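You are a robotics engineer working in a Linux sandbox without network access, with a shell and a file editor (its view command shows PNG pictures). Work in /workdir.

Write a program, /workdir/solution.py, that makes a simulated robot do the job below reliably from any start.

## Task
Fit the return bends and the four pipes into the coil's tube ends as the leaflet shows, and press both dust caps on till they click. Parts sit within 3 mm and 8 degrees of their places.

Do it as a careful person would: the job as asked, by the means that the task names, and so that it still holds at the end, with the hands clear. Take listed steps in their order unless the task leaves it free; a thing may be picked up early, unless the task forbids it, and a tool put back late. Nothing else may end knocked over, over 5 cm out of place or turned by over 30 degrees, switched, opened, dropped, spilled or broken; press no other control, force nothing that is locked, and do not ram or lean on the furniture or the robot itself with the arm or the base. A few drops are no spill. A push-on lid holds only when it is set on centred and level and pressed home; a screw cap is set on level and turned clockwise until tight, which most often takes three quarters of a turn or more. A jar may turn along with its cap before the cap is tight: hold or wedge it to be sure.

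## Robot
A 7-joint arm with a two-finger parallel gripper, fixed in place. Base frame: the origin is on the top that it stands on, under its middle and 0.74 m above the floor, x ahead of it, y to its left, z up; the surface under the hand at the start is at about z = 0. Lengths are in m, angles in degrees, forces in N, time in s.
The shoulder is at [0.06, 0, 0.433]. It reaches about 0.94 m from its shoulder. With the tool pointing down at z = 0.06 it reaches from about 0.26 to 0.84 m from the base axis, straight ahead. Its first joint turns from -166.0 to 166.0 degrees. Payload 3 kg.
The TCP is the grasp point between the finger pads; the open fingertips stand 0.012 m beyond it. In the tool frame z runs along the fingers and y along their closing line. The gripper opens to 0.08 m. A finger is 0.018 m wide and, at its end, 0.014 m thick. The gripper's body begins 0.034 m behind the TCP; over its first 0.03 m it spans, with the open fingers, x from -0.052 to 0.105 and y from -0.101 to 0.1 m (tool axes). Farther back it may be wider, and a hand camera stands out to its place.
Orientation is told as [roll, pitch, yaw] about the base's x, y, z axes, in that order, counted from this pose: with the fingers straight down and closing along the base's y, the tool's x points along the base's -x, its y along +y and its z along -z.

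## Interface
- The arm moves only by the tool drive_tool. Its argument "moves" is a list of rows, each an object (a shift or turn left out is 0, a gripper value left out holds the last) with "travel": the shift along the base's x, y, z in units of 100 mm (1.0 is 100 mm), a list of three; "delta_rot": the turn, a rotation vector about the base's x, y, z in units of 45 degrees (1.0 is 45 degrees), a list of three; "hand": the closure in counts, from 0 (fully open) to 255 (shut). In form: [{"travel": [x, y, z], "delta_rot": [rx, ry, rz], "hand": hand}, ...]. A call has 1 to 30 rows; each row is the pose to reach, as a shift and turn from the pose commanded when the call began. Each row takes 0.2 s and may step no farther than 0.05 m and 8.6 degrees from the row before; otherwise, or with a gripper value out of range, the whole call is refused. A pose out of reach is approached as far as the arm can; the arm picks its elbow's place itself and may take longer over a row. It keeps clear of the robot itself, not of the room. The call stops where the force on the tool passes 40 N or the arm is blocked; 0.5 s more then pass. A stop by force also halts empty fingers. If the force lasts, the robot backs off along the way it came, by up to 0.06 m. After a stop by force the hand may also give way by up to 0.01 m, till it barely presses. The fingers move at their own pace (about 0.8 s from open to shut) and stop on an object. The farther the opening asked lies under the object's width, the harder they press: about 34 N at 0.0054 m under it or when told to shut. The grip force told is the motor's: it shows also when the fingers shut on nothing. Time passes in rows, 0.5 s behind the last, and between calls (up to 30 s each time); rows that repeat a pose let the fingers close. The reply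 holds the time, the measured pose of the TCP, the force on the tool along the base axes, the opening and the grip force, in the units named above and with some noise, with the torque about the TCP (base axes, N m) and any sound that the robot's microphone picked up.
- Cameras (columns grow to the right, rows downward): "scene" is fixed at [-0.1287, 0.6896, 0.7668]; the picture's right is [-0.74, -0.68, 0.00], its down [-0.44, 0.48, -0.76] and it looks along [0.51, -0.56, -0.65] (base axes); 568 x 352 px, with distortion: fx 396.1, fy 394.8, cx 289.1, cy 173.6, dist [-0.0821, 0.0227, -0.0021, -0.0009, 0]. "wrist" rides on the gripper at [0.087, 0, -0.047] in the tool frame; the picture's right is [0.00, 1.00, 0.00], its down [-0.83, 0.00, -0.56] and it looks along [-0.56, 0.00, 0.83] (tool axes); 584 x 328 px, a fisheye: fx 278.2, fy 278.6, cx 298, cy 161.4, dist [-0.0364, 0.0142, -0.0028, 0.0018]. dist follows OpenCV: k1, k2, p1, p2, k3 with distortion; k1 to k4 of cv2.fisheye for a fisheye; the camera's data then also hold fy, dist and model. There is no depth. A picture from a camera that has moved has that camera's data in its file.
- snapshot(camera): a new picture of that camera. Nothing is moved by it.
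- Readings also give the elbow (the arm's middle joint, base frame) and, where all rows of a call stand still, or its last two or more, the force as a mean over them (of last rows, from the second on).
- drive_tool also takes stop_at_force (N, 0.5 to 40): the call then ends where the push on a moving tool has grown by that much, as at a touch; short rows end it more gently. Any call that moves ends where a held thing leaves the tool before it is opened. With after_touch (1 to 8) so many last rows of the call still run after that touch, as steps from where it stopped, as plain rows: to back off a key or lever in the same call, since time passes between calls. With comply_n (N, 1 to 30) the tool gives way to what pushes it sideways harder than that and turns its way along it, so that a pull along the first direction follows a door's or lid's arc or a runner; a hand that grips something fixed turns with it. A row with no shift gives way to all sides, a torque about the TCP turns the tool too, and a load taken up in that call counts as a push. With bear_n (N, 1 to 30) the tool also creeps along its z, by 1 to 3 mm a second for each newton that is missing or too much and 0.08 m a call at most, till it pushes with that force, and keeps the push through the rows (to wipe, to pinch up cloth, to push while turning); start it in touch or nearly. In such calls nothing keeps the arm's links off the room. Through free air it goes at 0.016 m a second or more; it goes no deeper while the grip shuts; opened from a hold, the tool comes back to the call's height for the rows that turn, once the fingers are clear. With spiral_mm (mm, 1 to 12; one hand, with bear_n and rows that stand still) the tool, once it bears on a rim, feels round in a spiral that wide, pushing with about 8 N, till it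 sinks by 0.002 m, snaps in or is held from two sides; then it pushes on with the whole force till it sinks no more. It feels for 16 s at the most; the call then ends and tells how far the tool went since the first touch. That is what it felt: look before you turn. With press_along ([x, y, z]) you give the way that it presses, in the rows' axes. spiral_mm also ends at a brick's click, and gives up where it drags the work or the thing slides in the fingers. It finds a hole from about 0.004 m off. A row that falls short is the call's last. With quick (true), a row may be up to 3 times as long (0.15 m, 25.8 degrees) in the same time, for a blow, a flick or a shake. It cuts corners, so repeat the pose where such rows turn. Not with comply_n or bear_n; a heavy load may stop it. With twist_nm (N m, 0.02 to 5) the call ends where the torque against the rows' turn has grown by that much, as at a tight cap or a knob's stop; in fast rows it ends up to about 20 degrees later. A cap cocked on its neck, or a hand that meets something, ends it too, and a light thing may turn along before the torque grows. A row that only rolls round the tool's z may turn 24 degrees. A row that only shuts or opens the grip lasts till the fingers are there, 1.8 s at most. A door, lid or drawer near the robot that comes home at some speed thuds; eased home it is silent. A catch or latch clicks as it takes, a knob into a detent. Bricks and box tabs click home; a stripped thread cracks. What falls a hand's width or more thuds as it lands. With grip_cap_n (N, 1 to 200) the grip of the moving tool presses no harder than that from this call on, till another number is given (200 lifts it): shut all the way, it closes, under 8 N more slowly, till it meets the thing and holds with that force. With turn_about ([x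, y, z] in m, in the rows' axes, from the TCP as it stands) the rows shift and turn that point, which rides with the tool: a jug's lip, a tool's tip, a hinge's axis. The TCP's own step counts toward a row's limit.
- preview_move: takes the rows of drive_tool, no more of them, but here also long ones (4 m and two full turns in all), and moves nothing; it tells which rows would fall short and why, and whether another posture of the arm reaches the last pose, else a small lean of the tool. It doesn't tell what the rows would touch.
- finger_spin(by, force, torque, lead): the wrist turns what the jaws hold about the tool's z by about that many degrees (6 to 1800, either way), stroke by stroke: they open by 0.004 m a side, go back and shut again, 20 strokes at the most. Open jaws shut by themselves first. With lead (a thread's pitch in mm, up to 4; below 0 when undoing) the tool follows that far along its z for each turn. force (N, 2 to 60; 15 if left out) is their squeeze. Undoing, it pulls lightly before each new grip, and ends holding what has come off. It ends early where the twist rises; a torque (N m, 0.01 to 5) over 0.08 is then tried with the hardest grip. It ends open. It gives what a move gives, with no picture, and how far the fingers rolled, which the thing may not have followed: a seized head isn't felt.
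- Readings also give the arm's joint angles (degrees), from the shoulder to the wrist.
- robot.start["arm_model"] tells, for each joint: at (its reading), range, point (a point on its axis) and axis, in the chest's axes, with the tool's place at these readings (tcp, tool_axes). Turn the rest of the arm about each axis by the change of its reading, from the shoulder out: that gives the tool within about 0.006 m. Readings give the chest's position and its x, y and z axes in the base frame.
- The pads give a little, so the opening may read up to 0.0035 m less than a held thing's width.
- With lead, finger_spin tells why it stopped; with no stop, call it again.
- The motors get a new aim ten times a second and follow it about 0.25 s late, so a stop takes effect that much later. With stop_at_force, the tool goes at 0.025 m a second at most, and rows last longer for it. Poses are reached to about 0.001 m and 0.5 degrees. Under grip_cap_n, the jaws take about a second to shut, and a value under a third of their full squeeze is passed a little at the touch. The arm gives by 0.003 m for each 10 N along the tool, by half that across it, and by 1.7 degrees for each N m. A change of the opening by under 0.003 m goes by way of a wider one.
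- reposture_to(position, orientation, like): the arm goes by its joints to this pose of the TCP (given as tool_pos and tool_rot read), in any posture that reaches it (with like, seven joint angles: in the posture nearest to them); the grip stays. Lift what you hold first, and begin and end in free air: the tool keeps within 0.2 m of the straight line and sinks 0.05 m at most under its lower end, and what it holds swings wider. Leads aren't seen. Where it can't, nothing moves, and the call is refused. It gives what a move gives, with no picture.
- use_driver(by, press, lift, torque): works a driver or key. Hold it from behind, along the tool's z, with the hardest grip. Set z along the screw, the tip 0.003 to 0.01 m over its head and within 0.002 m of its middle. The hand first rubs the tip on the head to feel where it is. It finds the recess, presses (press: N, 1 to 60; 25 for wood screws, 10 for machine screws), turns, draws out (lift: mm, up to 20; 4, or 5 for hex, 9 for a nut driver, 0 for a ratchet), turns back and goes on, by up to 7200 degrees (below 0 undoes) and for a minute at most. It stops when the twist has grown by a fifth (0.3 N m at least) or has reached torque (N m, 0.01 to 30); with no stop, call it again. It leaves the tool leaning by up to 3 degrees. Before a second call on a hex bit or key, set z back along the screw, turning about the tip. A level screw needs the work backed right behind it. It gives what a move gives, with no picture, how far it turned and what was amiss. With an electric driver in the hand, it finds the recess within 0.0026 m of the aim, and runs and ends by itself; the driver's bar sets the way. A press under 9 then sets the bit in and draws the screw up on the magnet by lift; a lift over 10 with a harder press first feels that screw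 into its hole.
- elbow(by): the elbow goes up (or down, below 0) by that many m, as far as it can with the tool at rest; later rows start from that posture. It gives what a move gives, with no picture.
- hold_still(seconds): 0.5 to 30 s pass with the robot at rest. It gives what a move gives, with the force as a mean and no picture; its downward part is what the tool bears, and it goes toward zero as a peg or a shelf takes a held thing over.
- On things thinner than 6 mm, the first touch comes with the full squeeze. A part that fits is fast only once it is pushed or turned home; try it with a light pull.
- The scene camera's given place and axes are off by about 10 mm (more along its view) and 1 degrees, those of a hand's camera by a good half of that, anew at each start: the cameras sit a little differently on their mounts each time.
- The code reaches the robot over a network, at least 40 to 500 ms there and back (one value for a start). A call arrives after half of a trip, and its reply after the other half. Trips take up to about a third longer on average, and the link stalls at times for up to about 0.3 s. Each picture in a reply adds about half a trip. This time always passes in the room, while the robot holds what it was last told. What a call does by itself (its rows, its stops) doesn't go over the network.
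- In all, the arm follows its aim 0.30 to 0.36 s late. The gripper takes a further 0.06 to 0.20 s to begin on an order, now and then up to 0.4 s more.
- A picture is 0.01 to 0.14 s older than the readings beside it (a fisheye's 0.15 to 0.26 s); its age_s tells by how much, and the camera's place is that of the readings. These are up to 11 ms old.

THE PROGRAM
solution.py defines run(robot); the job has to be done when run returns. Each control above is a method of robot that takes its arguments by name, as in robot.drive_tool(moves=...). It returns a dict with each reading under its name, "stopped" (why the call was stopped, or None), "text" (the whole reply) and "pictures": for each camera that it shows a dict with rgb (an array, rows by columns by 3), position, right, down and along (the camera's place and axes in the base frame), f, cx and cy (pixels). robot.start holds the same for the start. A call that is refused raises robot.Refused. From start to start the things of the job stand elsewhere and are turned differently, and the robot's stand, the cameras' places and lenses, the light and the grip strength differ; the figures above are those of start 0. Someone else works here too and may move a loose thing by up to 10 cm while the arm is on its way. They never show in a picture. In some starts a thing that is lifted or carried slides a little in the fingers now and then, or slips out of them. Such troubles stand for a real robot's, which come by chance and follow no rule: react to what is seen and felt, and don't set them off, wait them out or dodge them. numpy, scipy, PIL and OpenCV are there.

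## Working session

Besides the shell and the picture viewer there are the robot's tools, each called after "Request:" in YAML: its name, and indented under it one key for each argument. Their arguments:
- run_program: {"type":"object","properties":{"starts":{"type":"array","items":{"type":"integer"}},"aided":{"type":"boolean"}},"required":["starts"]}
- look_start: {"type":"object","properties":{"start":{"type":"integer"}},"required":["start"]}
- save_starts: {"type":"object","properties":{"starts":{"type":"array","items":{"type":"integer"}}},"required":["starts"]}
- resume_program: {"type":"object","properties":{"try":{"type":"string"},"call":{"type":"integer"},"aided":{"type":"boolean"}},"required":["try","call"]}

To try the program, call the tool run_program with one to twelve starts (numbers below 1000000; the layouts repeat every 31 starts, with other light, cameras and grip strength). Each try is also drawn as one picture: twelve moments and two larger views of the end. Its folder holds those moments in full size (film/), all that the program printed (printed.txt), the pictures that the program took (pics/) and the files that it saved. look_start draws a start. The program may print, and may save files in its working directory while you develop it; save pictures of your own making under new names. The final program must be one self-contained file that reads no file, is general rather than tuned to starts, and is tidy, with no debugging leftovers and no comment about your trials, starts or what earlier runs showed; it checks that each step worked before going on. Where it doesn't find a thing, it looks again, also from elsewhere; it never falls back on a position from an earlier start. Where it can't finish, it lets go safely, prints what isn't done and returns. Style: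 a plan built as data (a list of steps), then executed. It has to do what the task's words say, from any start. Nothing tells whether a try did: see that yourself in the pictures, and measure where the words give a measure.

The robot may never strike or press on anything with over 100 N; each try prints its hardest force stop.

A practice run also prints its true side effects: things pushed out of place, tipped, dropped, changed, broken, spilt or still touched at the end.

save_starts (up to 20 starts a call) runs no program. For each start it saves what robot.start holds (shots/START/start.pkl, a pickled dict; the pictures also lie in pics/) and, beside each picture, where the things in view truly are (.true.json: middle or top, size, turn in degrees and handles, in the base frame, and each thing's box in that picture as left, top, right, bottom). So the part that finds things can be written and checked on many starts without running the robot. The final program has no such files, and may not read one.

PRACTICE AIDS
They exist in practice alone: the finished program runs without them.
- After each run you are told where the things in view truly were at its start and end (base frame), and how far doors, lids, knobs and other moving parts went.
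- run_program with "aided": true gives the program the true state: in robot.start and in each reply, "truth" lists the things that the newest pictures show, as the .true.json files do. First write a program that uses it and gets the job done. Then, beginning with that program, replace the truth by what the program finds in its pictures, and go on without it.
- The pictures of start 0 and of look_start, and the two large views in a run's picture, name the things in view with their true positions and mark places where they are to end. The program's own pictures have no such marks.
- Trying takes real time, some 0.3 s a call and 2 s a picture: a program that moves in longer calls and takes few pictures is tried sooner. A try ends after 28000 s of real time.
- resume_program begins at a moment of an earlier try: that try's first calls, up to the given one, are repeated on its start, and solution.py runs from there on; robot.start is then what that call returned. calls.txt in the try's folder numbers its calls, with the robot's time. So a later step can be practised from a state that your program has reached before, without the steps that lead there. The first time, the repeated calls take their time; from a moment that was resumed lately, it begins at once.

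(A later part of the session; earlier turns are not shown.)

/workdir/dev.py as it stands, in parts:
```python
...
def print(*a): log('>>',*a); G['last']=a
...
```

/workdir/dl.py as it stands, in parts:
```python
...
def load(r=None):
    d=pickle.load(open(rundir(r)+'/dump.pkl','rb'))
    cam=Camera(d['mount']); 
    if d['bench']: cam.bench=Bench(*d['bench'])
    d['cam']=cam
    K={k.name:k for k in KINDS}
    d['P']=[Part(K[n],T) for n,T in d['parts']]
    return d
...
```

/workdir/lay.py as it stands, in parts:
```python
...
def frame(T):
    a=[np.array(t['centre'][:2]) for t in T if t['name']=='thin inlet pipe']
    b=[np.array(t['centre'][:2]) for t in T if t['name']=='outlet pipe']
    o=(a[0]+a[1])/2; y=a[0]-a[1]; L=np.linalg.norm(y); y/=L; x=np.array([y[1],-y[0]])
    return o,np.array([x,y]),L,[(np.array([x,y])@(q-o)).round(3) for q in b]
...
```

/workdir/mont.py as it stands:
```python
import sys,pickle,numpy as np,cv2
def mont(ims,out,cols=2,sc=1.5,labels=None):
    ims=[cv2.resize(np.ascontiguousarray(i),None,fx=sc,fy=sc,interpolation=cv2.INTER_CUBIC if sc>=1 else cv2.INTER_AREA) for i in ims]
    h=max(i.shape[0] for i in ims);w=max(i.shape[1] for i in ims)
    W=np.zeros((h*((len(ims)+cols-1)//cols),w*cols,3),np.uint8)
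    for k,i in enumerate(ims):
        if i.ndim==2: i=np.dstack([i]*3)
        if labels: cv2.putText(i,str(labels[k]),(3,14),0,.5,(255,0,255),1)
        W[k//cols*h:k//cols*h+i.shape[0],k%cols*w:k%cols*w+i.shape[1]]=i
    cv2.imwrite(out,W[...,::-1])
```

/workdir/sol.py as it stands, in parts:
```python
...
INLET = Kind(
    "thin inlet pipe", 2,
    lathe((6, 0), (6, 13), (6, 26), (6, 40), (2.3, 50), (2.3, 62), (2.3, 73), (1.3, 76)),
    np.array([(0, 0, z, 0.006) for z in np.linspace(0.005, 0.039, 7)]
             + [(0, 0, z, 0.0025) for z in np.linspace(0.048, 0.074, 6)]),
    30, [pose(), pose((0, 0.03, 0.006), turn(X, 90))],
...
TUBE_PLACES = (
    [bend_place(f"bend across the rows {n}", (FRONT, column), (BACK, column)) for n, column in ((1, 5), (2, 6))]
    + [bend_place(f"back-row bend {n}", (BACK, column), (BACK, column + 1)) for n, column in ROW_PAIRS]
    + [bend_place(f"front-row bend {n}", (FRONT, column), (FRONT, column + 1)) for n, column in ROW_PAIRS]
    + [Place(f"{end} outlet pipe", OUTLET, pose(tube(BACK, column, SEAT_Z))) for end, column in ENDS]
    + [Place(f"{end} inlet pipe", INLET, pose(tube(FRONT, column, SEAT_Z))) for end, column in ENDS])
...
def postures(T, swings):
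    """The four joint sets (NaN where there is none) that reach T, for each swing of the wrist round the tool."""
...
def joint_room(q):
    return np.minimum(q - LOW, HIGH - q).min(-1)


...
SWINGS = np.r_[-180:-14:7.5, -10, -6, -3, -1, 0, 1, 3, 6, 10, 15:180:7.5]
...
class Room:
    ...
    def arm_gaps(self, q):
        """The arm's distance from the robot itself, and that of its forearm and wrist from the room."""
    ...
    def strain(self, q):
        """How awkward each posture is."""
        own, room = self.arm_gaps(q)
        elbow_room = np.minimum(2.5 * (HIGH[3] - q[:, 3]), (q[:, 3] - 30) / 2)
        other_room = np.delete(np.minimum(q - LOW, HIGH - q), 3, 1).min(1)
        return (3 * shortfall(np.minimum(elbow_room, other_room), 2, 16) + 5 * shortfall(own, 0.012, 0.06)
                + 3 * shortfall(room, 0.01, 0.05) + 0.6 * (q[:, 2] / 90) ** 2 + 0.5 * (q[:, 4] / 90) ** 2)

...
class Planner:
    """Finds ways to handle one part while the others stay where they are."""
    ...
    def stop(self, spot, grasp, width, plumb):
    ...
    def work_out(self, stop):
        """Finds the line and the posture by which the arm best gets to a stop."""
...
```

```bash
cd /workdir; cat src/g_look.py; sed -n 1,207p src/b_model.py
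```

```text
# ---------------------------------------------------------------- finding the things

WORK_AREA = np.array([(-0.42, -0.66), (0.3, 0.66)])  # in the bench frame


class Scout:
    """Moves the arm about and keeps track of where the things are."""

    def __init__(self, robot):
        self.arm, self.camera, self.rng = Arm(robot), Camera(), np.random.default_rng(0)
        self.parts, self.views = [], []
        self.held = None  # the part in the fingers, posed in the tool frame

    @property
    def bench(self):
        return self.camera.bench

    def others(self, part):
        return [other for other in self.parts if other is not part]

    def loose(self):
        return [part for part in self.parts if not part.place]

    def goal(self, place):
        """Where a place is in the base frame; a cap's place goes with the top of its pipe."""
        goal = self.bench.frame @ place.pose
        for pipe in self.parts if place.kind is CAP else []:
            top = apply(pipe.pose, (CAP_SEAT_Z - SEAT_Z + 0.01) * Z)
            if pipe.kind is OUTLET and pipe.place and length(top - goal[:3, 3]) < 0.03:
                return shifted(goal, (top - goal[:3, 3]) * (1, 1, 0))
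        return goal

    def sits_in(self, part, place):
        off = inv(self.goal(place)) @ part.pose
        in_line = part.kind is not BEND or abs(off[1, 0]) < 0.1
        return part.kind is place.kind and length(off[:3, 3]) < 0.0025 and angle(off[:3, 2], Z) < 6.5 and in_line

    def missing(self):
        return [kind for kind in KINDS if sum(part.kind is kind for part in self.parts) < kind.count]

    def load(self):
        return load_points(self.arm.gap, self.held)

    def check_hold(self):
        if self.held and self.arm.squeeze < 5:
            kind, self.held = self.held.kind, None
            raise Setback(f"the {kind.name} slipped out of the fingers", self.arm.tool[:3, 3], 0.18)

    def look(self, settled=False):
        if not settled:
            self.arm.wait()
        self.views = self.views[-29:] + [View(self.camera, self.arm.picture(), self.arm.tool, self.arm.gap)]
        return self.views[-1]

    def travel(self, goal):
        room = Room(self.bench, self.parts)
        for tried in range(4):
            route = room.route(self.arm.q, goal, self.load(), self.rng, direct=not tried)
            if route and all(self.arm.swing(q) for a, b in zip([self.arm.q] + route, route) for q in hops(a, b)):
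                return self.check_hold()
            self.check_hold()
            if not route:
                outward = unit((self.arm.tool[:3, 3] - SHOULDER) * (1, 1, 0))
                self.arm.line(shifted(self.arm.tool, 0.02 * Z + 0.005 * outward), stop_at_force=10)
        raise Setback("the arm found no way")

    def find_coil(self):
        """Looks round from above the cards until the pattern of tube ends shows."""
        self.arm.line(shifted(self.arm.tool, max(0.34 - self.arm.tool[2, 3], 0) * Z), 0.03)
        side, best = np.sign(self.arm.q[0]) or 1, (0.4, None, None)
        for count, bearing in enumerate(side * np.array([45, 0, -45, -90, -20, 20, 90])):
            for radius in (0.42,) if count < 3 else (0.36, 0.5):
                tool = pose(SHOULDER * (1, 1, 0), turn(Z, bearing)) @ pose((radius, 0, 0.34), turn(Y, 25) @ DOWN)
                q = postures(tool, np.zeros(1))[0]
                if self.arm.swing(q[np.nanargmin(np.abs(q[:, 2]) + np.abs(q[:, 4]))]):
                    view = self.look()
                    best = max(best, (*spot_coil(view), view), key=lambda found: found[0])
            if count >= 2 and best[0] > 0.6:
                break
        if best[1] is None:
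            raise Setback("the coil is not in view")
        self.camera.bench = Bench(best[1])

    def measure_coil(self):
        """Looks at the coil with the hand turned in many ways; that gives both its pose and the camera's mount."""
        for _ in range(2):
            for count, (y, distance) in enumerate([(-0.12, 0.28), (0.12, 0.28), (-0.14, 0.19), (0.14, 0.19),
                                                   (-0.05, 0.18), (0.05, 0.18)]):
                if count in (0, 2):
                    align(self.camera, self.views)
                    calibrate(self.camera, self.views, (8, 5, 3))
                room = Room(self.bench, self.pipes_in_stands())
                q = room.viewpoints(apply(self.bench.frame, [(0, y, RIM_Z)]), distance, self.load(), self.rng)
                if len(q):
                    novelty = np.min([apart(tool_pose(q), view.tool)[1] for view in self.views], 0)
                    self.travel(q[np.argmax(np.minimum(novelty, 80) - 0.05 * length(q - self.arm.q))])
                    self.look()
            align(self.camera, self.views)
            if calibrate(self.camera, self.views, (8, 5, 3, 2, 2)) > 0.4:
                return
        raise Setback("the coil's tube ends do not match the pictures")

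    def pipes_in_stands(self):
        return [Part(kind, self.bench.frame @ pose(hole)) for kind, hole in STAND_HOLES]

    def tour(self, spots, distance, most, views=()):
        """Takes up to that many pictures, so that each of the spots has been seen from several sides."""
        def insight(tool):
            rays = apply(tool, self.camera.mount[:3, 3]) - spots
            weight = self.views[-1].sees(spots, tool) * np.clip(2.6 - length(rays) / distance * 1.4, 0, 1)
            weight = weight * np.clip((70 - angle(rays, Z)) / 20, 0, 1)
            return weight[:, None, None] * (np.eye(3) - unit(rays)[:, :, None] * unit(rays)[:, None])

        def doubt(known):
            return np.mean(np.linalg.det(known + 0.3 * np.eye(3)) ** -0.5, -1)

        q = Room(self.bench, self.parts).viewpoints(spots, distance, self.load(), self.rng)
        offers = np.array([insight(tool) for tool in tool_pose(q)])
        known, chosen = sum((insight(view.tool) for view in views), np.zeros((len(spots), 3, 3))), []
        while len(chosen) < min(most, len(q)):
            chosen.append(np.argmin(doubt(known + offers)))
            known, offers[chosen[-1]] = known + offers[chosen[-1]], 0
        views = list(views)
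        while chosen:
            chosen.sort(key=lambda k: -length(q[k] - self.arm.q))
            self.travel(q[chosen.pop()])
            views.append(self.look())
        return views

    def open_space(self, spacing, heights, around=None, radius=None):
        """A lattice of points at these heights over the bench and the fixtures, or its part around a point."""
        room = Room(self.bench, [])
        points = apply(self.bench.frame, grid(*[np.arange(*span, spacing) for span in WORK_AREA.T], [0]))
        if around is not None:
            points = points[length((points - around)[:, :2]) < radius]
        points = points[self.bench.local(points)[:, 0] < self.bench.card_foot[self.bench.cells(points)[1]] + 0.02]
        floor = room.height(points)
        return (points[:, None] + (floor[:, None] + heights)[..., None] * Z).reshape(-1, 3)

    def take_stock(self, views, around=None, radius=None):
        """Brings the list of loose parts up to date with the views."""
        for part in self.loose():
            good = best_views(views, part.spine)
            if len(good) >= 2 and (around is None or length((part.middle - around)[:2]) < radius):
                seen, match = measured(part, good, self.others(part))
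                if match < 0.45 or length(seen.middle - part.middle) > 0.004:
                    self.parts.remove(part)
                elif match > 0.6 and not part.in_stand:
                    part.pose = seen.pose
        voxels = self.open_space(0.004, np.arange(0.004, 0.07, 0.004), around, radius)
        for _ in range(2):
            count = len(self.parts)
            for cloud in clouds(views, self.parts, voxels)[:20] if self.missing() else []:
                part = identify(cloud, views, self.missing(), self.parts)
                if part and all(length(part.middle - other.middle) > 0.008 for other in self.parts):
                    self.parts.append(part)
                    part.place = next((place for place in PLACES if self.sits_in(part, place)), None)
            if len(self.parts) == count:
                break

    def survey(self):
        """Looks over the whole bench, and again from elsewhere while parts are missing."""
        views = [] if self.parts else self.views
        self.parts = self.parts or self.pipes_in_stands()
        for most in (8, 5, 5):
            views = self.tour(self.open_space(0.03, [0.01]), 0.33, most, views)
            map_bench(self.bench, views)
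            self.take_stock(views)
            if not self.missing():
                return

    def search(self, around, radius):
        """Looks closely at the surroundings of a point, and farther afield for a part that has gone."""
        views = []
        for most, reach in ((3, radius), (3, radius + 0.08)):
            spots = self.open_space(reach / 6, [0.012], around, reach)
            if len(spots):
                views = self.tour(spots, 0.17 + reach / 2, most, views)
                self.take_stock(views, around, reach + 0.04)
            if not self.missing():
                return
        self.survey()

# ---------------------------------------------------------------- the coil and its parts
# The bench frame lies on the bench under the coil's middle: x towards the cards, y to the left.

PITCH, ROW_SPACING = 0.03175, 0.0275
RIM_Z, SEAT_Z, CAP_SEAT_Z = 0.0736, 0.062, 0.116
FRONT, BACK = -0.5, 0.5
RACK_Z, STAND_FOOT_Z = 0.012, 0.006
CARD_SLOPE, CARD_TOP, WALL_X = 1.96, 0.27, 0.4
PAD_Z = 0.003  # the middle of the finger pads, along the tool's z


def both_sides(low, high):
    return [(low, high), ((low[0], -high[1], low[2]), (high[0], -low[1], high[2]))]


BRACKETS = both_sides((-0.031, 0.203, 0), (0.031, 0.217, 0.03))
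STANDS = both_sides((0.03, 0.362, 0), (0.12, 0.398, 0.016))
FIXTURES = ([((-0.051, -0.227, 0), (0.051, 0.227, 0.008)), ((-0.03, -0.203, 0), (0.03, 0.203, 0.056))]
            + BRACKETS + STANDS + both_sides((-0.04, 0.263, 0), (0.16, 0.325, RACK_Z)))


def tube(row, column, z=RIM_Z):
    return np.array([row * ROW_SPACING, (column - 5.5 - row / 2) * PITCH, z])


def ring(radius, z, flats=0):
    a = np.radians(np.arange(0, 360, 15))
    if flats:
        radius = radius / np.cos(a % (2 * np.pi / flats) - np.pi / flats)
    return np.c_[radius * np.cos(a), radius * np.sin(a), np.full(len(a), z)] / 1000


def loft(rings):
    """Convex pieces between successive rings."""
    return np.array([np.r_[a, b] for a, b in zip(rings, rings[1:]) if np.abs(a.mean(0) - b.mean(0)).max() > 1e-5])


def lathe(*profile):
    return loft([ring(*point) for point in profile])


def arch(degrees):
    return pose(0.022 * Z, turn(Y, -degrees)) @ pose(PITCH / 2 * X)


@dataclass(eq=False)
class Grasp:
    tool: np.ndarray  # the tool's pose in the part's frame
    width: float
    cost: float = 0.0
    contact: tuple = (0, 0, PAD_Z)  # where the pads bear, in the tool frame
    spare: float = 1.0  # by how much the fingers may open beyond the width
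    aligns: bool = False  # the closing fingers turn the part into line
    inserts: bool = True


def grasps(spot, yaws, tilts, depths, width, cost=0.0, across=0.0, **traits):
    """Grasps that close across a spot, lean about their closing line and hold it at some depth of the pads."""
    return [Grasp(pose(spot, turn(Z, yaw) @ turn(Y, tilt) @ DOWN) @ inv(pose(contact)), width,
                  cost + min(abs(tilt), 60) / 45 + ((contact[2] - PAD_Z) / 0.006) ** 2, contact, **traits)
            for yaw in yaws for tilt in tilts for contact in [(across * np.sign(tilt), 0, depth) for depth in depths]]


def either_way(*angles):
    return [*angles, *np.negative(angles)]


def pinches():
    """Grasps round the outside of a lying bend, from a leg's end to the arch."""
    flat = pose(axes=turn(X, -90))
    return [replace(grasp, tool=flat @ grasp.tool)
            for side in (1, -1)
            for yaw, x, z, width in ((60, 0.0015, 0.0165, 0.052), (45, 0.0032, 0.0187, 0.053),
                                     (30, 0.0055, 0.0205, 0.052), (0, 0.007, 0.022, 0.044))
            for grasp in grasps((side * x, -z, 0), (-side * yaw, 180 - side * yaw), range(-45, 46, 15),
                                [0.008, 0.0105], width, 2.0, inserts=False)]


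@dataclass(eq=False)
class Kind:
    name: str
    count: int
    pieces: np.ndarray  # its shape as convex pieces, the foot at the origin
    balls: np.ndarray  # its shape as balls: x, y, z, radius
    symmetry: int  # a turn about its z by this many degrees changes nothing
    rests: list  # its stable poses on a level top, from upright to the most awkward
    grasps: list

    @property
    def middle(self):
        return np.average(self.balls[:, :3], 0, self.balls[:, 3] ** 2)


TUBES = np.array([tube(row, column) for row in (FRONT, BACK) for column in range(12)])
TUBE_END = lathe((6.05, -17.5), (6.4, -12), (6.5, -3.6), (8.7, -0.3), (8.7, 0))
LEG = lathe((6, 0), (6, 11), (6, 22))
BEND = Kind(
    "return bend", 10,
    np.r_[LEG + PITCH / 2 * X, LEG - PITCH / 2 * X, loft([apply(arch(a), ring(6, 0)) for a in range(0, 181, 15)])],
    np.array([(side * PITCH / 2, 0, z, 0.006) for side in (1, -1) for z in (0.005, 0.011, 0.017)]
             + [(*arch(a)[:3, 3], 0.006) for a in np.linspace(0, 180, 9)]),
    180, [pose(), pose((0, 0.022, 0.006), turn(X, 90))],
    grasps((0, 0, 0.0235), (90, 270), range(-40, 41, 10), [PAD_Z, 0.007], 0.0438)
    + grasps((0, 0, 0.021), (90, 270), range(-80, 81, 5), [0.008, 0.0105], 0.0438)
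    + grasps((0, 0, 0.021), (90, 270), either_way(40, 45, 50, 55, 60), [0.0085], 0.0438, across=0.0055)
    + grasps((0, 0, 0.016), (90, 270), either_way(90, 105, 120), [0.008, 0.0105], 0.0438, inserts=False)
    + grasps((0, 0, 0.028), (90, 270), (-20, 0, 20), [0.0105], 0.0412, 3.0, inserts=False)
    + grasps((0, 0, 0.032), (90, 270), (-20, 0, 20), [0.0105], 0.04, 5.0, inserts=False)
    + grasps((0, 0, 0.0375), (0, 180), range(-45, 46, 15), [PAD_Z, 0.007], 0.012, 0.9, aligns=True)
    + [grasp for side in (1, -1) for grasp in
       grasps((side * 0.015, 0, 0.031), (0, 180), range(-30, 31, 15), [0.005], 0.012, 2.0)
       + grasps((side * 0.009, 0, 0.035), (0, 180), (-35, 0, 35), [0.008], 0.012, 2.0, aligns=True, inserts=False)
       + grasps((side * PITCH / 2, 0, 0.011), (90, 270), either_way(60, 75, 90, 105, 120), [0.008, 0.0105], 0.012, 2.0,
                spare=0.007, inserts=False)]
    + pinches())


def shank_grasps(pipe_length):
    """Grasps for a lying pipe: across its shank, or by its two ends."""
    flat = pose(axes=turn(X, -90))
    return (grasps((0, 0, 0.031), (90, 270), either_way(65, 75, 90, 105), [0.0095], 0.012, 1.0, aligns=True)
            + grasps((0, 0, 0.031), (90, 270), either_way(40, 45, 50, 55), [0.0085], 0.012, 1.0, across=0.0055)
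            + [grasp for z in (0.005, 0.018) for grasp in
               grasps((0, 0, z), (90, 270), either_way(65, 90, 115), [0.0095], 0.012, 2.0, aligns=True, inserts=False)]
            + [replace(grasp, tool=flat @ grasp.tool) for grasp in
               grasps((0, -pipe_length / 2, 0), (0, 180), range(-40, 41, 20), [0.008], pipe_length, 2.0, inserts=False)])


OUTLET = Kind(
    "outlet pipe", 2,
    lathe((6, 0), (6, 15), (6, 30), (6, 45), (8, 45, 6), (8, 53, 6), (7.5, 53), (7.5, 65), (6, 67)),
    np.array([(0, 0, z, 0.006 if z < 0.047 else 0.0075) for z in np.linspace(0.005, 0.061, 10)]),
    60, [pose(), pose((0, 0.035, 0.006), turn(X, 87.5))],
    grasps((0, 0, 0.049), range(0, 360, 60), range(-45, 46, 15), [PAD_Z], 0.016)
    + grasps((0, 0, 0.06), range(0, 360, 60), either_way(35, 45, 55), [0.007], 0.016, 1.0)
    + grasps((0, 0, 0.062), range(30, 360, 60), either_way(35, 45, 55), [0.008], 0.015, 2.0)
    + grasps((0, 0, 0.055), (90, 270), either_way(65, 90, 115), [0.0095], 0.017, 2.0, aligns=True, inserts=False)
    + shank_grasps(0.067))
INLET = Kind(
    "thin inlet pipe", 2,
    lathe((6, 0), (6, 13), (6, 26), (6, 40), (2.3, 50), (2.3, 62), (2.3, 73), (1.3, 76)),
    np.array([(0, 0, z, 0.006) for z in np.linspace(0.005, 0.039, 7)]
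             + [(0, 0, z, 0.0025) for z in np.linspace(0.048, 0.074, 6)]),
    30, [pose(), pose((0, 0.03, 0.006), turn(X, 90))],
    grasps((0, 0, 0.04), range(0, 360, 30), (-15, 0, 15), [0.004], 0.012)
    + grasps((0, 0, 0.036), range(0, 360, 30), either_way(30, 45, 55), [PAD_Z, 0.008], 0.012)
    + grasps((0, 0, 0.062), (90, 270), either_way(65, 90, 115), [0.008], 0.0046, 3.0, aligns=True, inserts=False)
    + shank_grasps(0.076))
CAP = Kind(
    "dust cap", 2, lathe((10.6, 0), (10.6, 15.6)),
    np.array([(*point, 0.005) for z in (4.5, 11.1) for point in ring(6, z)[::3]]),
    30, [pose(), pose((0, 0.008, 0.0106), turn(X, 90)), pose(0.0156 * Z, turn(X, 180))],
    grasps((0, 0, 0.012), range(0, 360, 30), range(-45, 46, 15), [PAD_Z, 0.006], 0.021)
    + grasps((0, 0, 0.0135), range(0, 360, 30), range(-45, 46, 15), [0.009], 0.021, 2.0, inserts=False)
    + grasps((0, 0, 0.009), (90, 270), either_way(45, 55, 65, 75, 90), [0.0075], 0.021, 0.5)
    + grasps((0, 0, 0.006), range(0, 360, 30), either_way(135, 155, 175), [0.008], 0.021, across=0.002, inserts=False))
KINDS = [BEND, OUTLET, INLET, CAP]
STAND_HOLES = [(kind, (x, y, STAND_FOOT_Z)) for kind, x in ((INLET, 0.05), (OUTLET, 0.1)) for y in (-0.38, 0.38)]


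@dataclass(eq=False)
class Place:
    name: str
    kind: Kind
    pose: np.ndarray  # in the bench frame


def bend_place(name, one, other):
    a, b = tube(*one, SEAT_Z), tube(*other, SEAT_Z)
    return Place(name, BEND, pose((a + b) / 2, turn(Z, heading(b - a))))


ENDS = (("right", 0), ("left", 11))
ROW_PAIRS = list(enumerate((1, 3, 7, 9), 1))
TUBE_PLACES = (
    [bend_place(f"bend across the rows {n}", (FRONT, column), (BACK, column)) for n, column in ((1, 5), (2, 6))]
    + [bend_place(f"back-row bend {n}", (BACK, column), (BACK, column + 1)) for n, column in ROW_PAIRS]
    + [bend_place(f"front-row bend {n}", (FRONT, column), (FRONT, column + 1)) for n, column in ROW_PAIRS]
    + [Place(f"{end} outlet pipe", OUTLET, pose(tube(BACK, column, SEAT_Z))) for end, column in ENDS]
    + [Place(f"{end} inlet pipe", INLET, pose(tube(FRONT, column, SEAT_Z))) for end, column in ENDS])
CAP_PLACES = [Place(f"{end} dust cap", CAP, pose(tube(BACK, column, CAP_SEAT_Z))) for end, column in ENDS]
PLACES = TUBE_PLACES + CAP_PLACES


@dataclass(eq=False)
class Part:
    kind: Kind
    pose: np.ndarray  # in the base frame
    place: Place = None  # where it has been fitted

    @property
    def middle(self):
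        return apply(self.pose, self.kind.middle)

    @property
    def pieces(self):
        return apply(self.pose, self.kind.pieces)

    @property
    def spine(self):
        return apply(self.pose, self.kind.balls[:, :3])

    @property
    def in_stand(self):
        return self.kind in (OUTLET, INLET) and self.pose[2, 2] > 0.9 and self.pose[2, 3] < 0.02
```

```bash
cd /workdir; cat dev.py; cat dl.py; cat br.sh; N=200 W=170 sh br.sh 25_45 | tail -50
```

```text
# ---- dev wrapper
import time as _time, pickle as _pickle, traceback as _tb
np.set_printoptions(precision=4,suppress=True,linewidth=200)
G={'pics':[],'t0':_time.time(),'calls':0}
_log=open('log.txt','w',buffering=1)
_print=print
def log(*a): _print('%4d c%d p%d'%(_time.time()-G['t0'],G['calls'],len(G['pics'])),*a,file=_log)
class _Spy:
    def __init__(s,r): s.r=r; s.start=r.start; s.Refused=r.Refused
    def __getattr__(s,n):
        def f(**k):
            try: r=getattr(s.r,n)(**k)
            except s.r.Refused as e:
                log('!REFUSED',n,str(e)[:100],np.round(k.get('like',0)),G['job'].arm.q); raise
            G['calls']+=1
            if 'joint angles' in r: G.setdefault('Q',[]).append((G['calls'],n,len(k.get('moves',[])),k.get('like'),r['joint angles'],r['time_s']))
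            if (r.get('stopped') and not ('asked' in r['stopped'] and 'row 1' in r['stopped'] and 'row 1:' not in r['stopped'])) or 'out of reach' in r['text'] or 'would fall short' in r or r.get('heard'):
                log('  .',n,(r.get('stopped') or '').replace('the force on the tool changed by as much as was asked','TOUCH')[:G.get('w',200)],[v for a,v in r.items() if 'reach' in a or 'short' in a],r.get('heard',''),r.get('contact_force'),r.get('joint angles') if 'asked' not in (r.get('stopped') or '') else '')
            if n=='reposture_to' and np.abs(np.subtract(k['like'],r['joint angles']))[[1,3,4,5,6]].max()>8: log('!posture',np.round(k['like']),r['joint angles'])
            if n=='snapshot':
                p=dict(r['pictures'][k['camera']]); a=G['job'].arm
                p['rgb']=cv2.imencode('.webp',np.asarray(p['rgb']),[cv2.IMWRITE_WEBP_QUALITY,101])[1]
                G['pics'].append((p,a.tool,a.gap,r.get('truth')))
            return r
        return f
def _wrap(cls,name,post=None,pre=None):
    f=getattr(cls,name)
    def g(s,*a,**k):
        if pre: pre(s,*a)
        r=f(s,*a,**k)
        if post: post(s,r,*a)
        return r
    setattr(cls,name,g)
def _tr(kind,T):
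    P=kind.pieces.reshape(-1,3); c=apply(T,(P.min(0)+P.max(0))/2)
    t=min([t for t in G['pics'][-1][3] or [] if t['name']==kind.name],key=lambda t:length(c-t['centre']),default=None)
    return '' if t is None else 'ERR %s yaw %.0f tilt %.0f/%d'%(((c-t['centre'])*1000).round(1),(heading(T[:3,0])-t['yaw']+90)%180-90,angle(T[:3,2],Z),t['tilt'])
def _d(A,B): D=inv(A)@B; return '%s %s'%((D[:3,3]*1000).round(1),rotvec(pose(),D).round(1))
_refine=refine
def refine(*a,**k):
    r=_refine(*a,**k); G['m']=r[1]; G.setdefault('ms',[]).append(r[1]); return r
def print(*a): log('>>',*a); G['last']=a
_wrap(Scout,'__init__',lambda s,r,*a:G.update(job=s))
_wrap(Room,'route',lambda s,r,a,b,*x:(r is None) and log('!route',a.round().tolist(),b.round().tolist()))
_wrap(Scout,'take_stock',lambda s,r,v,*a:G.setdefault('stock',[]).append((len(G['pics']),len(v),a,[(p.kind.name,p.pose,p.place and p.place.name) for p in s.parts])) or s.missing() and log('stock missing',[k.name for k in s.missing()]))
_wrap(Fitter,'choose',lambda s,r,pl:log('==',pl.name,'' if r[0].kind is pl.kind else r[0].kind.name,s.bench.local(r[0].middle).round(3),'t%.0f'%angle(r[0].pose[:3,2],Z),'cost %.1f'%r[1].surcharge,*['%.1f'%x.cost for x in r[1].stops],'w%.0f'%(r[1].grasp.width*1e3),(r[1].grasp.tool[:3,3]*1e3).round(),'tilt%.0f'%angle(r[1].grasp.tool[:3,2],-Z),'' if r[2] else 'DETOUR %s t%.0f'%(s.bench.local(r[1].goal[:3,3]).round(2),angle(r[1].stops[1].spot[:3,2],Z))))
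_wrap(Fitter,'seated',lambda s,r,p,v:(not r) and log('  seat',r,p.place.name,len(v),'m%.2f'%G['m'],_tr(p.kind,p.pose)))
_wrap(Fitter,'press_home',lambda s,r,t:(not r or abs(s.arm.tool[2,3]-t[2,3])>.002) and log('  press',r,'%.1f'%(1e3*(s.arm.tool[2,3]-t[2,3]))))
_run=run
def run(robot):
    try: _run(_Spy(robot))
    except Exception: e=_tb.format_exc().splitlines(); log('!CRASH',*[l.split('line')[1] for l in e if 'File' in l and 'line' in l],e[-1]); _print('CRASH',e[-1])
    finally:
        j=G['job']; b=j.bench
        _pickle.dump(dict(pics=G['pics'],mount=j.camera.mount,bench=b and (b.frame,b.card_foot,b.bare),parts=[(p.kind.name,p.pose) for p in j.parts],extra=G.get('extra'),stock=G.get('stock'),Q=G.get('Q')),open('dump.pkl','wb'))
        log('end cpu',round(_time.process_time())); _print(str(G.get('last'))[:100])
# load a dump
import pickle,glob,sys,time,cv2,numpy as np
from sol import *
import sol
np.set_printoptions(precision=4,suppress=True,linewidth=200)
def rundir(r):
    if r is None: return sorted(glob.glob('runs/*'))[-1]
    if str(r).startswith('runs'): return r
    a,_,b=str(r).partition('_'); return glob.glob('runs/%03d_start%s'%(int(a),b or '*'))[0]
def load(r=None):
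    d=pickle.load(open(rundir(r)+'/dump.pkl','rb'))
    cam=Camera(d['mount']); 
    if d['bench']: cam.bench=Bench(*d['bench'])
    d['cam']=cam
    K={k.name:k for k in KINDS}
    d['P']=[Part(K[n],T) for n,T in d['parts']]
    return d
def rgb(d,i): return cv2.imdecode(d['pics'][i][0]['rgb'],1)
def view(d,i):
    p,tool,gap,tr=d['pics'][i]; p=dict(p); p['rgb']=rgb(d,i)
    v=View(d['cam'],p,tool,gap); v.rgb=p['rgb']; v.truth=tr; return v
def truths(d,upto=None):
    T=[]
    for p in d['pics'][:upto]:
        for t in p[3] or []:
            if not any(np.linalg.norm(np.subtract(t['centre'],u['centre']))<.004 for u in T): T.append(t)
    return T
def centre(p):
    P=p.kind.pieces.reshape(-1,3); return apply(p.pose,(P.min(0)+P.max(0))/2)
def compare(parts,T,verbose=False):
    T=[t for t in T if t['name'] not in('leaflet','circuit chart')]
    out=[];used=set(); worst=0
    for t in T:
        c=[p for p in parts if p.kind.name==t['name']]
        p=min(c,key=lambda p:length(centre(p)-t['centre'])) if c else None
        e=(centre(p)-t['centre'])*1000 if p else np.full(3,999.)
        if length(e)>15: out.append(f"MISSED {t}"); continue
        used.add(id(p)); tilt=angle(p.pose[:3,2],Z)
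        dy=(heading(p.pose[:3,0])-t['yaw']+90)%180-90 if p.kind is BEND else 0
        worst=max(worst,length(e))
        if verbose or length(e)>2 or abs(dy)>3 or abs(tilt-t['tilt'])>3: out.append(f"{t['name']} {t['centre']} err {e.round(1)} yaw {dy:.1f} tilt {tilt:.0f}/{t['tilt']}")
    for p in parts:
        if id(p) not in used: out.append(f"GHOST {p.kind.name} {centre(p)}")
    return len(T),worst,out
W=${W:-150} python3 brief.py $1 | grep -v REFUSED | grep -v 'press True -\?[0-3]\.' | awk '{k=$0; sub(/^c[0-9]+ p[0-9]+ /,"",k); if (/^##/) {delete s; n=0}; if ((s[k]++<2 && n++<'${N:-24}') || /Not done|CRASH/) print}' | awk '/==/ && !/DETOUR/ {h=$0; next} {if (h && !/^##/ && !/DETOUR/) print h; h=""; print}'
c1029 p120 !route [60.0 26.0 29.0 141.0 12.0 14.0 85.0] [-30.0 22.0 45.0 155.0 153.0 -26.0 -139.0]
c1030 p120 !route [59.0 23.0 30.0 141.0 13.0 17.0 85.0] [-30.0 22.0 45.0 155.0 153.0 -26.0 -139.0]
c1053 p123 == right inlet pipe [-.213 .268 .027] t0 cost .5 .3 7.2 w12 [1 -1 44] tilt15
c1065 p124 !route [54.0 36.0 24.0 140.0 -55.0 .0 -190.0] [-29.0 22.0 44.0 155.0 153.0 -26.0 -139.0]
c1066 p124 !route [48.0 34.0 30.0 141.0 -53.0 4.0 -192.0] [-29.0 22.0 44.0 155.0 153.0 -26.0 -139.0]
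c1067 p124 !route [41.0 33.0 38.0 142.0 -53.0 8.0 -193.0] [-29.0 22.0 44.0 155.0 153.0 -26.0 -139.0]
c1068 p124 !route [33.0 33.0 46.0 142.0 -53.0 12.0 -193.0] [-29.0 22.0 44.0 155.0 153.0 -26.0 -139.0]
c1091 p127 == right inlet pipe [-.212 .265 .027] t0 cost .4 .1 7.4 w12 [1 0 44] tilt15
c1102 p128 !route [68.0 30.0 20.0 138.0 15.0 17.0 61.0] [-29.0 22.0 44.0 155.0 153.0 -26.0 -139.0]
c1103 p128 !route [68.0 28.0 21.0 138.0 15.0 20.0 62.0] [-29.0 22.0 44.0 155.0 153.0 -26.0 -139.0]
c1104 p128 !route [68.0 25.0 21.0 138.0 15.0 23.0 62.0] [-29.0 22.0 44.0 155.0 153.0 -26.0 -139.0]
c1105 p128 !route [68.0 22.0 22.0 137.0 15.0 26.0 63.0] [-29.0 22.0 44.0 155.0 153.0 -26.0 -139.0]
c1126 p131 == right inlet pipe [-.213 .267 .027] t0 cost .4 .3 7.2 w12 [1 0 44] tilt15
c1137 p132 !route [68.0 31.0 22.0 140.0 22.0 10.0 73.0] [-29.0 22.0 45.0 155.0 153.0 -26.0 -139.0]
c1138 p132 !route [68.0 27.0 22.0 141.0 22.0 13.0 74.0] [-29.0 22.0 45.0 155.0 153.0 -26.0 -139.0]
c1139 p132 !route [68.0 24.0 23.0 141.0 22.0 16.0 75.0] [-29.0 22.0 45.0 155.0 153.0 -26.0 -139.0]
c1140 p132 !route [67.0 21.0 23.0 141.0 22.0 19.0 76.0] [-29.0 22.0 45.0 155.0 153.0 -26.0 -139.0]
c1163 p135 == right inlet pipe [-.213 .268 .027] t0 cost .5 .2 7.3 w12 [1 -1 44] tilt15
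c1175 p136 !route [66.0 34.0 14.0 142.0 -46.0 -6.0 -185.0] [-29.0 22.0 44.0 155.0 153.0 -26.0 -139.0]
c1176 p136 !route [59.0 31.0 21.0 142.0 -46.0 -2.0 -186.0] [-29.0 22.0 44.0 155.0 153.0 -26.0 -139.0]
c1177 p136 !route [54.0 29.0 27.0 144.0 -41.0 1.0 -191.0] [-29.0 22.0 44.0 155.0 153.0 -26.0 -139.0]
c1178 p136 !route [46.0 27.0 35.0 144.0 -42.0 5.0 -190.0] [-29.0 22.0 44.0 155.0 153.0 -26.0 -139.0]
c1199 p139 == right inlet pipe [-.213 .267 .027] t0 cost .4 .1 7.3 w12 [1 0 44] tilt15
c1212 p140 !route [66.0 31.0 22.0 138.0 10.0 17.0 64.0] [-29.0 22.0 44.0 155.0 153.0 -26.0 -139.0]
c1213 p140 !route [66.0 28.0 23.0 138.0 11.0 20.0 65.0] [-29.0 22.0 44.0 155.0 153.0 -26.0 -139.0]
c1214 p140 !route [65.0 25.0 24.0 138.0 11.0 23.0 65.0] [-29.0 22.0 44.0 155.0 153.0 -26.0 -139.0]
c1215 p140 !route [64.0 22.0 24.0 137.0 12.0 26.0 65.0] [-29.0 22.0 44.0 155.0 153.0 -26.0 -139.0]
c1234 p143 == right inlet pipe [-.213 .269 .027] t0 cost .4 .2 7.3 w12 [1 0 44] tilt15
c1243 p144 !route [74.0 30.0 16.0 137.0 21.0 18.0 56.0] [-30.0 22.0 45.0 155.0 153.0 -26.0 -139.0]
c1244 p144 !route [74.0 27.0 16.0 137.0 21.0 21.0 57.0] [-30.0 22.0 45.0 155.0 153.0 -26.0 -139.0]
c1245 p144 !route [74.0 24.0 16.0 137.0 20.0 24.0 58.0] [-30.0 22.0 45.0 155.0 153.0 -26.0 -139.0]
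c1246 p144 !route [74.0 22.0 16.0 137.0 20.0 27.0 59.0] [-30.0 22.0 45.0 155.0 153.0 -26.0 -139.0]
c1250 p144   row 4: the held thing left the tool[-1.1 1.0 .2] [67.3 36.6 21.1 137.3 13.3 9.7 71.4]
c1257 p144 >> the thin inlet pipe slipped out of the fingers
c1267 p147 == right inlet pipe [.136 -.513 .027] t0 cost .4 .2 7.2 w12 [1 0 44] tilt15
c1279 p148 !route [-26.0 30.0 -15.0 135.0 -1.0 29.0 -30.0] [-29.0 22.0 45.0 155.0 153.0 -26.0 -139.0]
c1280 p148 !route [-25.0 27.0 -15.0 135.0 -2.0 32.0 -30.0] [-29.0 22.0 45.0 155.0 153.0 -26.0 -139.0]
c1281 p148 !route [-25.0 24.0 -16.0 135.0 -2.0 34.0 -30.0] [-29.0 22.0 45.0 155.0 153.0 -26.0 -139.0]
c1282 p148 !route [-25.0 22.0 -17.0 135.0 -3.0 37.0 -29.0] [-29.0 22.0 45.0 155.0 153.0 -26.0 -139.0]
c1305 p151 == right inlet pipe [.135 -.512 .027] t0 cost .4 .3 7.3 w12 [1 1 44] tilt15
c1315 p152 !route [-17.0 30.0 -21.0 139.0 -6.0 21.0 -51.0] [-29.0 22.0 44.0 155.0 153.0 -26.0 -139.0]
c1316 p152 !route [-17.0 27.0 -22.0 139.0 -7.0 24.0 -51.0] [-29.0 22.0 44.0 155.0 153.0 -26.0 -139.0]
c1317 p152 !route [-16.0 24.0 -24.0 139.0 -8.0 27.0 -51.0] [-29.0 22.0 44.0 155.0 153.0 -26.0 -139.0]
c1318 p152 !route [-16.0 21.0 -24.0 138.0 -9.0 30.0 -51.0] [-29.0 22.0 44.0 155.0 153.0 -26.0 -139.0]
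c1341 p155 == right inlet pipe [.135 -.511 .027] t0 cost .4 .3 7.2 w12 [1 0 44] tilt15
c1350 p156 !route [-20.0 30.0 -19.0 137.0 -3.0 25.0 -42.0] [-29.0 22.0 45.0 155.0 153.0 -26.0 -139.0]
c1351 p156 !route [-20.0 27.0 -20.0 137.0 -4.0 28.0 -42.0] [-29.0 22.0 45.0 155.0 153.0 -26.0 -139.0]
c1352 p156 !route [-19.0 24.0 -20.0 137.0 -5.0 30.0 -42.0] [-29.0 22.0 45.0 155.0 153.0 -26.0 -139.0]
c1353 p156 !route [-19.0 22.0 -21.0 137.0 -6.0 33.0 -42.0] [-29.0 22.0 45.0 155.0 153.0 -26.0 -139.0]
c1354 p156 >> Not done (the arm found no way): fit the right inlet pipe; fit the left inlet pipe; check the bends and the pipes; press on the right dust cap; press on the
```

```bash
cd /workdir
cat > t1.py <<'E'
from dl import *
d=load('25_45'); b=d['cam'].bench
print(b.frame)
parts=[p for p in d['P'] if p.kind is not INLET]
pl=Planner(b,INLET,parts,np.array([0,0,0,130,0,40,0.]),[],np.random.default_rng(0))
goal=b.frame@TUBE_PLACES[12].pose
print(goal[:3,3])
res=[]
for g in INLET.grasps:
    if not g.inserts: continue
    s=pl.stop(goal,g,g.width,True); c0=s.cost
    if np.isfinite(c0):
        pl.work_out(s)
        q=postures(s.tool,SWINGS).reshape(-1,7); q=q[joint_room(q)>.8]
        st=pl.room.strain(q) if len(q) else [np.inf]
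        k=np.argmin(st)
        own=pl.room.arm_gaps(q)[0] if len(q) else [0]
        print('%.1f %.1f'%(c0,s.cost),s.tool[:3,2].round(2),s.tool[:3,1].round(2),None if s.hover is None else s.hover.round(),'| %.1f'%min(st),len(q) and q[np.argmax(own)].round(),np.round(max(own),3))
E
python3 t1.py
```

```text
[[ 1.      0.0001  0.      0.2498]
 [-0.0001  1.      0.      0.2001]
 [ 0.      0.      1.      0.0005]
 [ 0.      0.      0.      1.    ]]
[0.2361 0.0334 0.0625]
3.0 7.2 [-0.26  0.   -0.97] [0. 1. 0.] [ -29.   22.   44.  155.  153.  -26. -139.] | 3.8 [-134.  -38.  131.  160. -106.  -29.  105.] 0.026
3.8 8.7 [-0.22  0.13 -0.97] [-0.5  -0.87  0.  ] [  19.   10.  -25.  157. -159.  -29.    5.] | 1.0 [   3.   15.   19.  173.   75.    7. -204.] 0.064
2.6 inf [ 0.  0. -1.] [-0.5  -0.87  0.  ] None | 1.4 [ 49.  20. -16. 166. 136.   8. 108.] 0.05
2.3 inf [ 0.22 -0.13 -0.97] [-0.5  -0.87  0.  ] None | 4.1 [-147.  -16.  162.  168. -157.   15.   24.] 0.028
3.0 inf [-0.26  0.   -0.97] [-0. -1.  0.] None | 1.3 [  11.   30.   -8.  150. -162.  -16.  -15.] 0.054
2.1 inf [ 0.  0. -1.] [-0. -1.  0.] None | 1.2 [ 31.  20.  -5. 163. 150.   3.  56.] 0.055
1.3 inf [ 0.26 -0.   -0.97] [-0. -1.  0.] None | inf [ -33.   17.   30.  172. -162.   23.  -23.] 0.008
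3.5 inf [ 0.22 -0.13 -0.97] [0.5  0.87 0.  ] None | 4.3 [-147.  -16.  162.  168. -157.   15. -156.] 0.027
2.6 inf [ 0.  0. -1.] [0.5  0.87 0.  ] None | 2.2 [ 31.  20.  -5. 163. 150.   3. -94.] 0.038
3.8 8.8 [-0.22  0.13 -0.97] [0.5  0.87 0.  ] [  19.   10.  -25.  157. -159.  -29. -175.] | 1.3 [ -22.   31.   28.  152.  156.  -14. -122.] 0.049
```

```bash
cd /workdir; N=200 W=170 sh br.sh 25_45 | head -40; ls runs/025_start45 runs/025_start45/film
```

```text
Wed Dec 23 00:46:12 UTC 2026
## 45 L14 spirals 1 2538 c1357 p156 end cpu 545
c71 p20 == across 1 [-.071 .075 .026] t11 cost 2.2 3.3 .1 w12 [-1 0 40] tilt15 DETOUR [-.21 .27 0] t0
c114 p27 == across 1 [-.049 -.125 .03] t6 cost 12.7 5.1 .2 w40 [0 2 43] tilt14 DETOUR [.12 -.52 0] t0
c130 p27 >> the arm found no way
c130 p27 !route [-2.0 27.0 39.0 165.0 119.0 -15.0 93.0] [2.0 11.0 18.0 162.0 -3.0 43.0 2.0]
c141 p30 == across 1 [-.049 -.124 .03] t6 cost 12.2 5.2 .4 w40 [0 3 43] tilt14 DETOUR [.12 -.52 0] t0
c157 p30 >> the arm found no way
c157 p30 !route [34.0 26.0 -25.0 163.0 -118.0 -13.0 -61.0] [102.0 22.0 -47.0 155.0 19.0 53.0 -6.0]
c169 p33 == across 1 [-.049 -.124 .029] t7 cost 13.0 5.1 .3 w40 [0 4 43] tilt14 DETOUR [.12 -.52 0] t0
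c180 p33 !route [-2.0 28.0 43.0 166.0 114.0 -14.0 93.0] [-10.0 32.0 48.0 166.0 111.0 -17.0 100.0]
c191 p36 == across 1 [-.05 -.124 .029] t6 cost 12.9 5.6 .3 w40 [0 1 43] tilt11 DETOUR [.12 -.52 0] t0
c208 p36 !route [6.0 22.0 37.0 167.0 112.0 -6.0 103.0] [-52.0 15.0 57.0 164.0 -18.0 43.0 50.0]
c219 p39 == across 1 [-.05 -.125 .03] t6 cost 12.4 5.0 .3 w40 [0 4 43] tilt14 DETOUR [.12 -.52 0] t0
c235 p39 !route [-6.0 30.0 44.0 164.0 116.0 -15.0 94.0] [49.0 15.0 -16.0 152.0 -1.0 53.0 62.0]
c246 p42 == across 1 [-.049 -.125 .03] t1 cost 11.7 5.3 .3 w40 [0 1 42] tilt13 DETOUR [.12 -.52 0] t0
c274 p45 == across 1 [-.049 -.125 .03] t3 cost 12.4 5.0 .2 w40 [0 2 43] tilt14 DETOUR [.12 -.52 0] t0
c301 p48 == across 1 [-.049 -.125 .03] t3 cost 11.9 6.0 .3 w40 [0 3 43] tilt14 DETOUR [.12 -.52 0] t0
c304 p48  preview_move ["row 3 4 5 6 7 8 9 (row 3: the arm would meet the robot's body; short by .013 m and .0 degrees; another posture of the arm reaches the last pose)"
c304 p48 >> the arm would fall short of the bend
c313 p51 == across 1 [-.05 -.124 .03] t5 cost 12.2 9.1 .4 w40 [0 4 44] tilt14 DETOUR [.12 -.52 0] t0
c338 p54 == across 1 [-.049 -.124 .03] t6 cost 11.3 9.9 .2 w40 [0 1 41] tilt14 DETOUR [.12 -.52 0] t0
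c338 p54 !route [79.0 4.0 -41.0 169.0 20.0 36.0 68.0] [-2.0 32.0 46.0 166.0 109.0 -17.0 108.0]
c350 p55 !route [7.0 30.0 35.0 161.0 127.0 -14.0 88.0] [-9.0 32.0 -29.0 144.0 6.0 10.0 95.0]
c351 p55 !route [-3.0 28.0 44.0 161.0 132.0 -19.0 82.0] [-9.0 32.0 -29.0 144.0 6.0 10.0 95.0]
c352 p55 !route [-12.0 27.0 51.0 160.0 137.0 -23.0 75.0] [-9.0 32.0 -29.0 144.0 6.0 10.0 95.0]
c376 p58 == across 1 [.117 -.517 .023] t0 cost .4 .2 .3 w44 [0 1 26] tilt20
c397 p59 press False 12.3
c398 p59 >> the bend does not go down all the way
c435 p65 == across 1 [-.121 .458 .023] t0 cost .7 .3 .6 w44 [-0 -1 26] tilt20
c459 p66 press False 8.3
c460 p66 >> the bend does not go down all the way
c646 p84 == front 1 [.138 .119 .023] t0 cost .9 .4 2.2 w44 [0 1 29] tilt5
c665 p85 press False 8.9
c787 p97 == front 4 [.089 -.178 .006] t90 cost 14.5 .3 .2 w53 [5 10 21] tilt79 DETOUR [.12 -.5 .01] t90
c902 p107 == right inlet pipe [.05 -.38 .033] t0 cost .4 .3 7.2 w12 [1 0 44] tilt15
c916 p108 !route [-9.0 18.0 -22.0 162.0 -3.0 14.0 -28.0] [-29.0 22.0 44.0 155.0 153.0 -26.0 -139.0]
c917 p108 !route [-6.0 14.0 -26.0 162.0 -6.0 18.0 -26.0] [-29.0 22.0 44.0 155.0 153.0 -26.0 -139.0]
c918 p108 !route [-5.0 10.0 -28.0 162.0 -9.0 22.0 -24.0] [-29.0 22.0 44.0 155.0 153.0 -26.0 -139.0]
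c919 p108 !route [-4.0 5.0 -30.0 162.0 -13.0 27.0 -22.0] [-29.0 22.0 44.0 155.0 153.0 -26.0 -139.0]
runs/025_start45:
calls.txt
dump.pkl
film
film.png
log.txt
pics
printed.txt
solution.py

runs/025_start45/film:
00_0s.png
01_53s.png
02_109s.png
03_182s.png
04_346s.png
05_581s.png
06_981s.png
07_1210s.png
08_1492s.png
09_1835s.png
10_2257s.png
11_2709s.png
```

```bash
cd /workdir; cat pv.py; V=1 W=200 python3 brief.py 25_43 | grep -v REFUSED | tail -42 | head -30
```

```text
# pv.py run,npic,kindletter ... : lying part overlays + truth
from dl import *
from mont import mont
import functools
K={k.name:k for k in KINDS}; PL={p.name:p for p in PLACES}
@functools.cache
def D(s):
    d=load(s); [view(d,i) for i in range(8)]; return d
def case(arg):
    r,n,k=arg.split(','); d=D(r); npic,nv,a,P=[s for s in d['stock'] if s[0]<=int(n)][-1]
    P=[Part(K[a],T,PL.get(pl)) for a,T,pl in P]; kind=dict(o=OUTLET,i=INLET,b=BEND,c=CAP)[k]
    p=min([p for p in P if p.kind is kind and not p.place],key=lambda p:p.pose[2,2])
    return d,p,[o for o in P if o is not p],range(npic-nv,npic)
def crop(v,p,h=.06,n=130):
    c=v.project(p.middle); S=n/(h/length(p.middle-v.eye)*280); M=np.array([[S,0,n-S*c[0]],[0,S,n-S*c[1]]])
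    im=cv2.warpAffine(v.rgb,M,(2*n,2*n),flags=cv2.INTER_CUBIC)
    for u in v.project(v.outline(p.pieces)[0]): cv2.circle(im,tuple(int(round(x)) for x in M@[*u,1]),1,(0,255,0),-1)
    return im
if __name__=='__main__':
    ims=[];L=[]
    for a in sys.argv[1:]:
        d,p,O,I=case(a); V=best_views([view(d,i) for i in I],p.spine)
        tr=[t for v in V for t in v.truth or [] if t['name']==p.kind.name and length(centre(p)-t['centre'])<.03]
        print(a,centre(p),p.pose[:3,2].round(2),tr and (tr[0]['centre'],tr[0]['yaw'],tr[0]['tilt']),'m%.2f'%measured(p,V,O)[1])
        for v in V[:2]: ims.append(crop(v,p)); L.append(a)
    mont(ims,'pics/c.png',4,1,L)
c499 p63 == front 4 [-.081 .275 .006] t90 cost 3.2 2.7 4.0 w44 [0 10 23] tilt80
c512 p64  reposture_to the held thing left the tool[.1 .3 .7] [55.6 31.3 12.3 127.4 -68.6 24.4 -104.4]
c512 p64 !posture [59 26 18 123 -55 77 -59] [55.6 31.3 12.3 127.4 -68.6 24.4 -104.4]
c512 p64 >> the bend slipped out of the fingers
c522 p67 stock missing ['bend']
c542 p73 == front 4 [.062 .414 .014] t95 cost 20.0 2.9 2.5 w44 [6 9 22] tilt90 DETOUR [-.18 .21 .01] t65
c554 p74 >> the fingers did not get hold of the bend
c577 p80 == front 4 [.074 .409 .014] t98 cost 18.6 3.3 .2 w52 [15 5 26] tilt72 DETOUR [-.17 .17 .01] t90
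c585 p81   row 5: TOUCH[.1 .1 1.1]
c587 p81 >> the fingers did not get hold of the bend
c610 p87 == front 4 [.074 .408 .014] t98 cost 19.9 4.2 1.4 w52 [15 4 26] tilt73 DETOUR [-.17 .17 .01] t65
c617 p88   row 5: TOUCH[.1 .0 1.3]
c619 p88 >> the fingers did not get hold of the bend
c641 p94 == front 4 [.074 .408 .015] t98 cost 20.0 7.6 1.3 w52 [15 5 26] tilt72 DETOUR [-.18 .18 .01] t65
c650 p95   row 5: TOUCH[.6 -.5 .1]
c652 p95 >> the fingers did not get hold of the bend
c675 p101 == front 4 [.074 .409 .015] t98 cost 21.0 11.6 1.5 w52 [14 5 25] tilt72 DETOUR [-.19 .2 .01] t65
c684 p102   row 5: TOUCH[.1 .2 1.6]
c686 p102 >> the fingers did not get hold of the bend
c708 p108 == front 4 [.074 .408 .014] t98 cost 17.6 8.3 .2 w52 [14 5 25] tilt72 DETOUR [-.17 .17 .01] t90
c717 p109   row 5: TOUCH[-.3 .6 1.8]
c719 p109 >> the fingers did not get hold of the bend
c742 p115 == front 4 [.074 .409 .014] t97 cost 19.2 11.9 .4 w52 [15 5 26] tilt73 DETOUR [-.17 .17 .01] t90
c751 p116   row 6: TOUCH[-.1 .1 .4]
c753 p116 >> the fingers did not get hold of the bend
c778 p122 == front 4 [.074 .408 .014] t96 cost 19.3 16.1 .4 w52 [15 5 26] tilt72 DETOUR [-.17 .17 .01] t90
c786 p123   row 5: TOUCH[.6 .7 1.4]
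c788 p123 >> the fingers did not get hold of the bend
c799 p126 == front 4 [.074 .408 .014] t97 cost 22.5 15.6 1.4 w52 [14 5 26] tilt72 DETOUR [-.19 .2 .01] t65
c808 p127   row 4: TOUCH[.5 -.9 .8]
```

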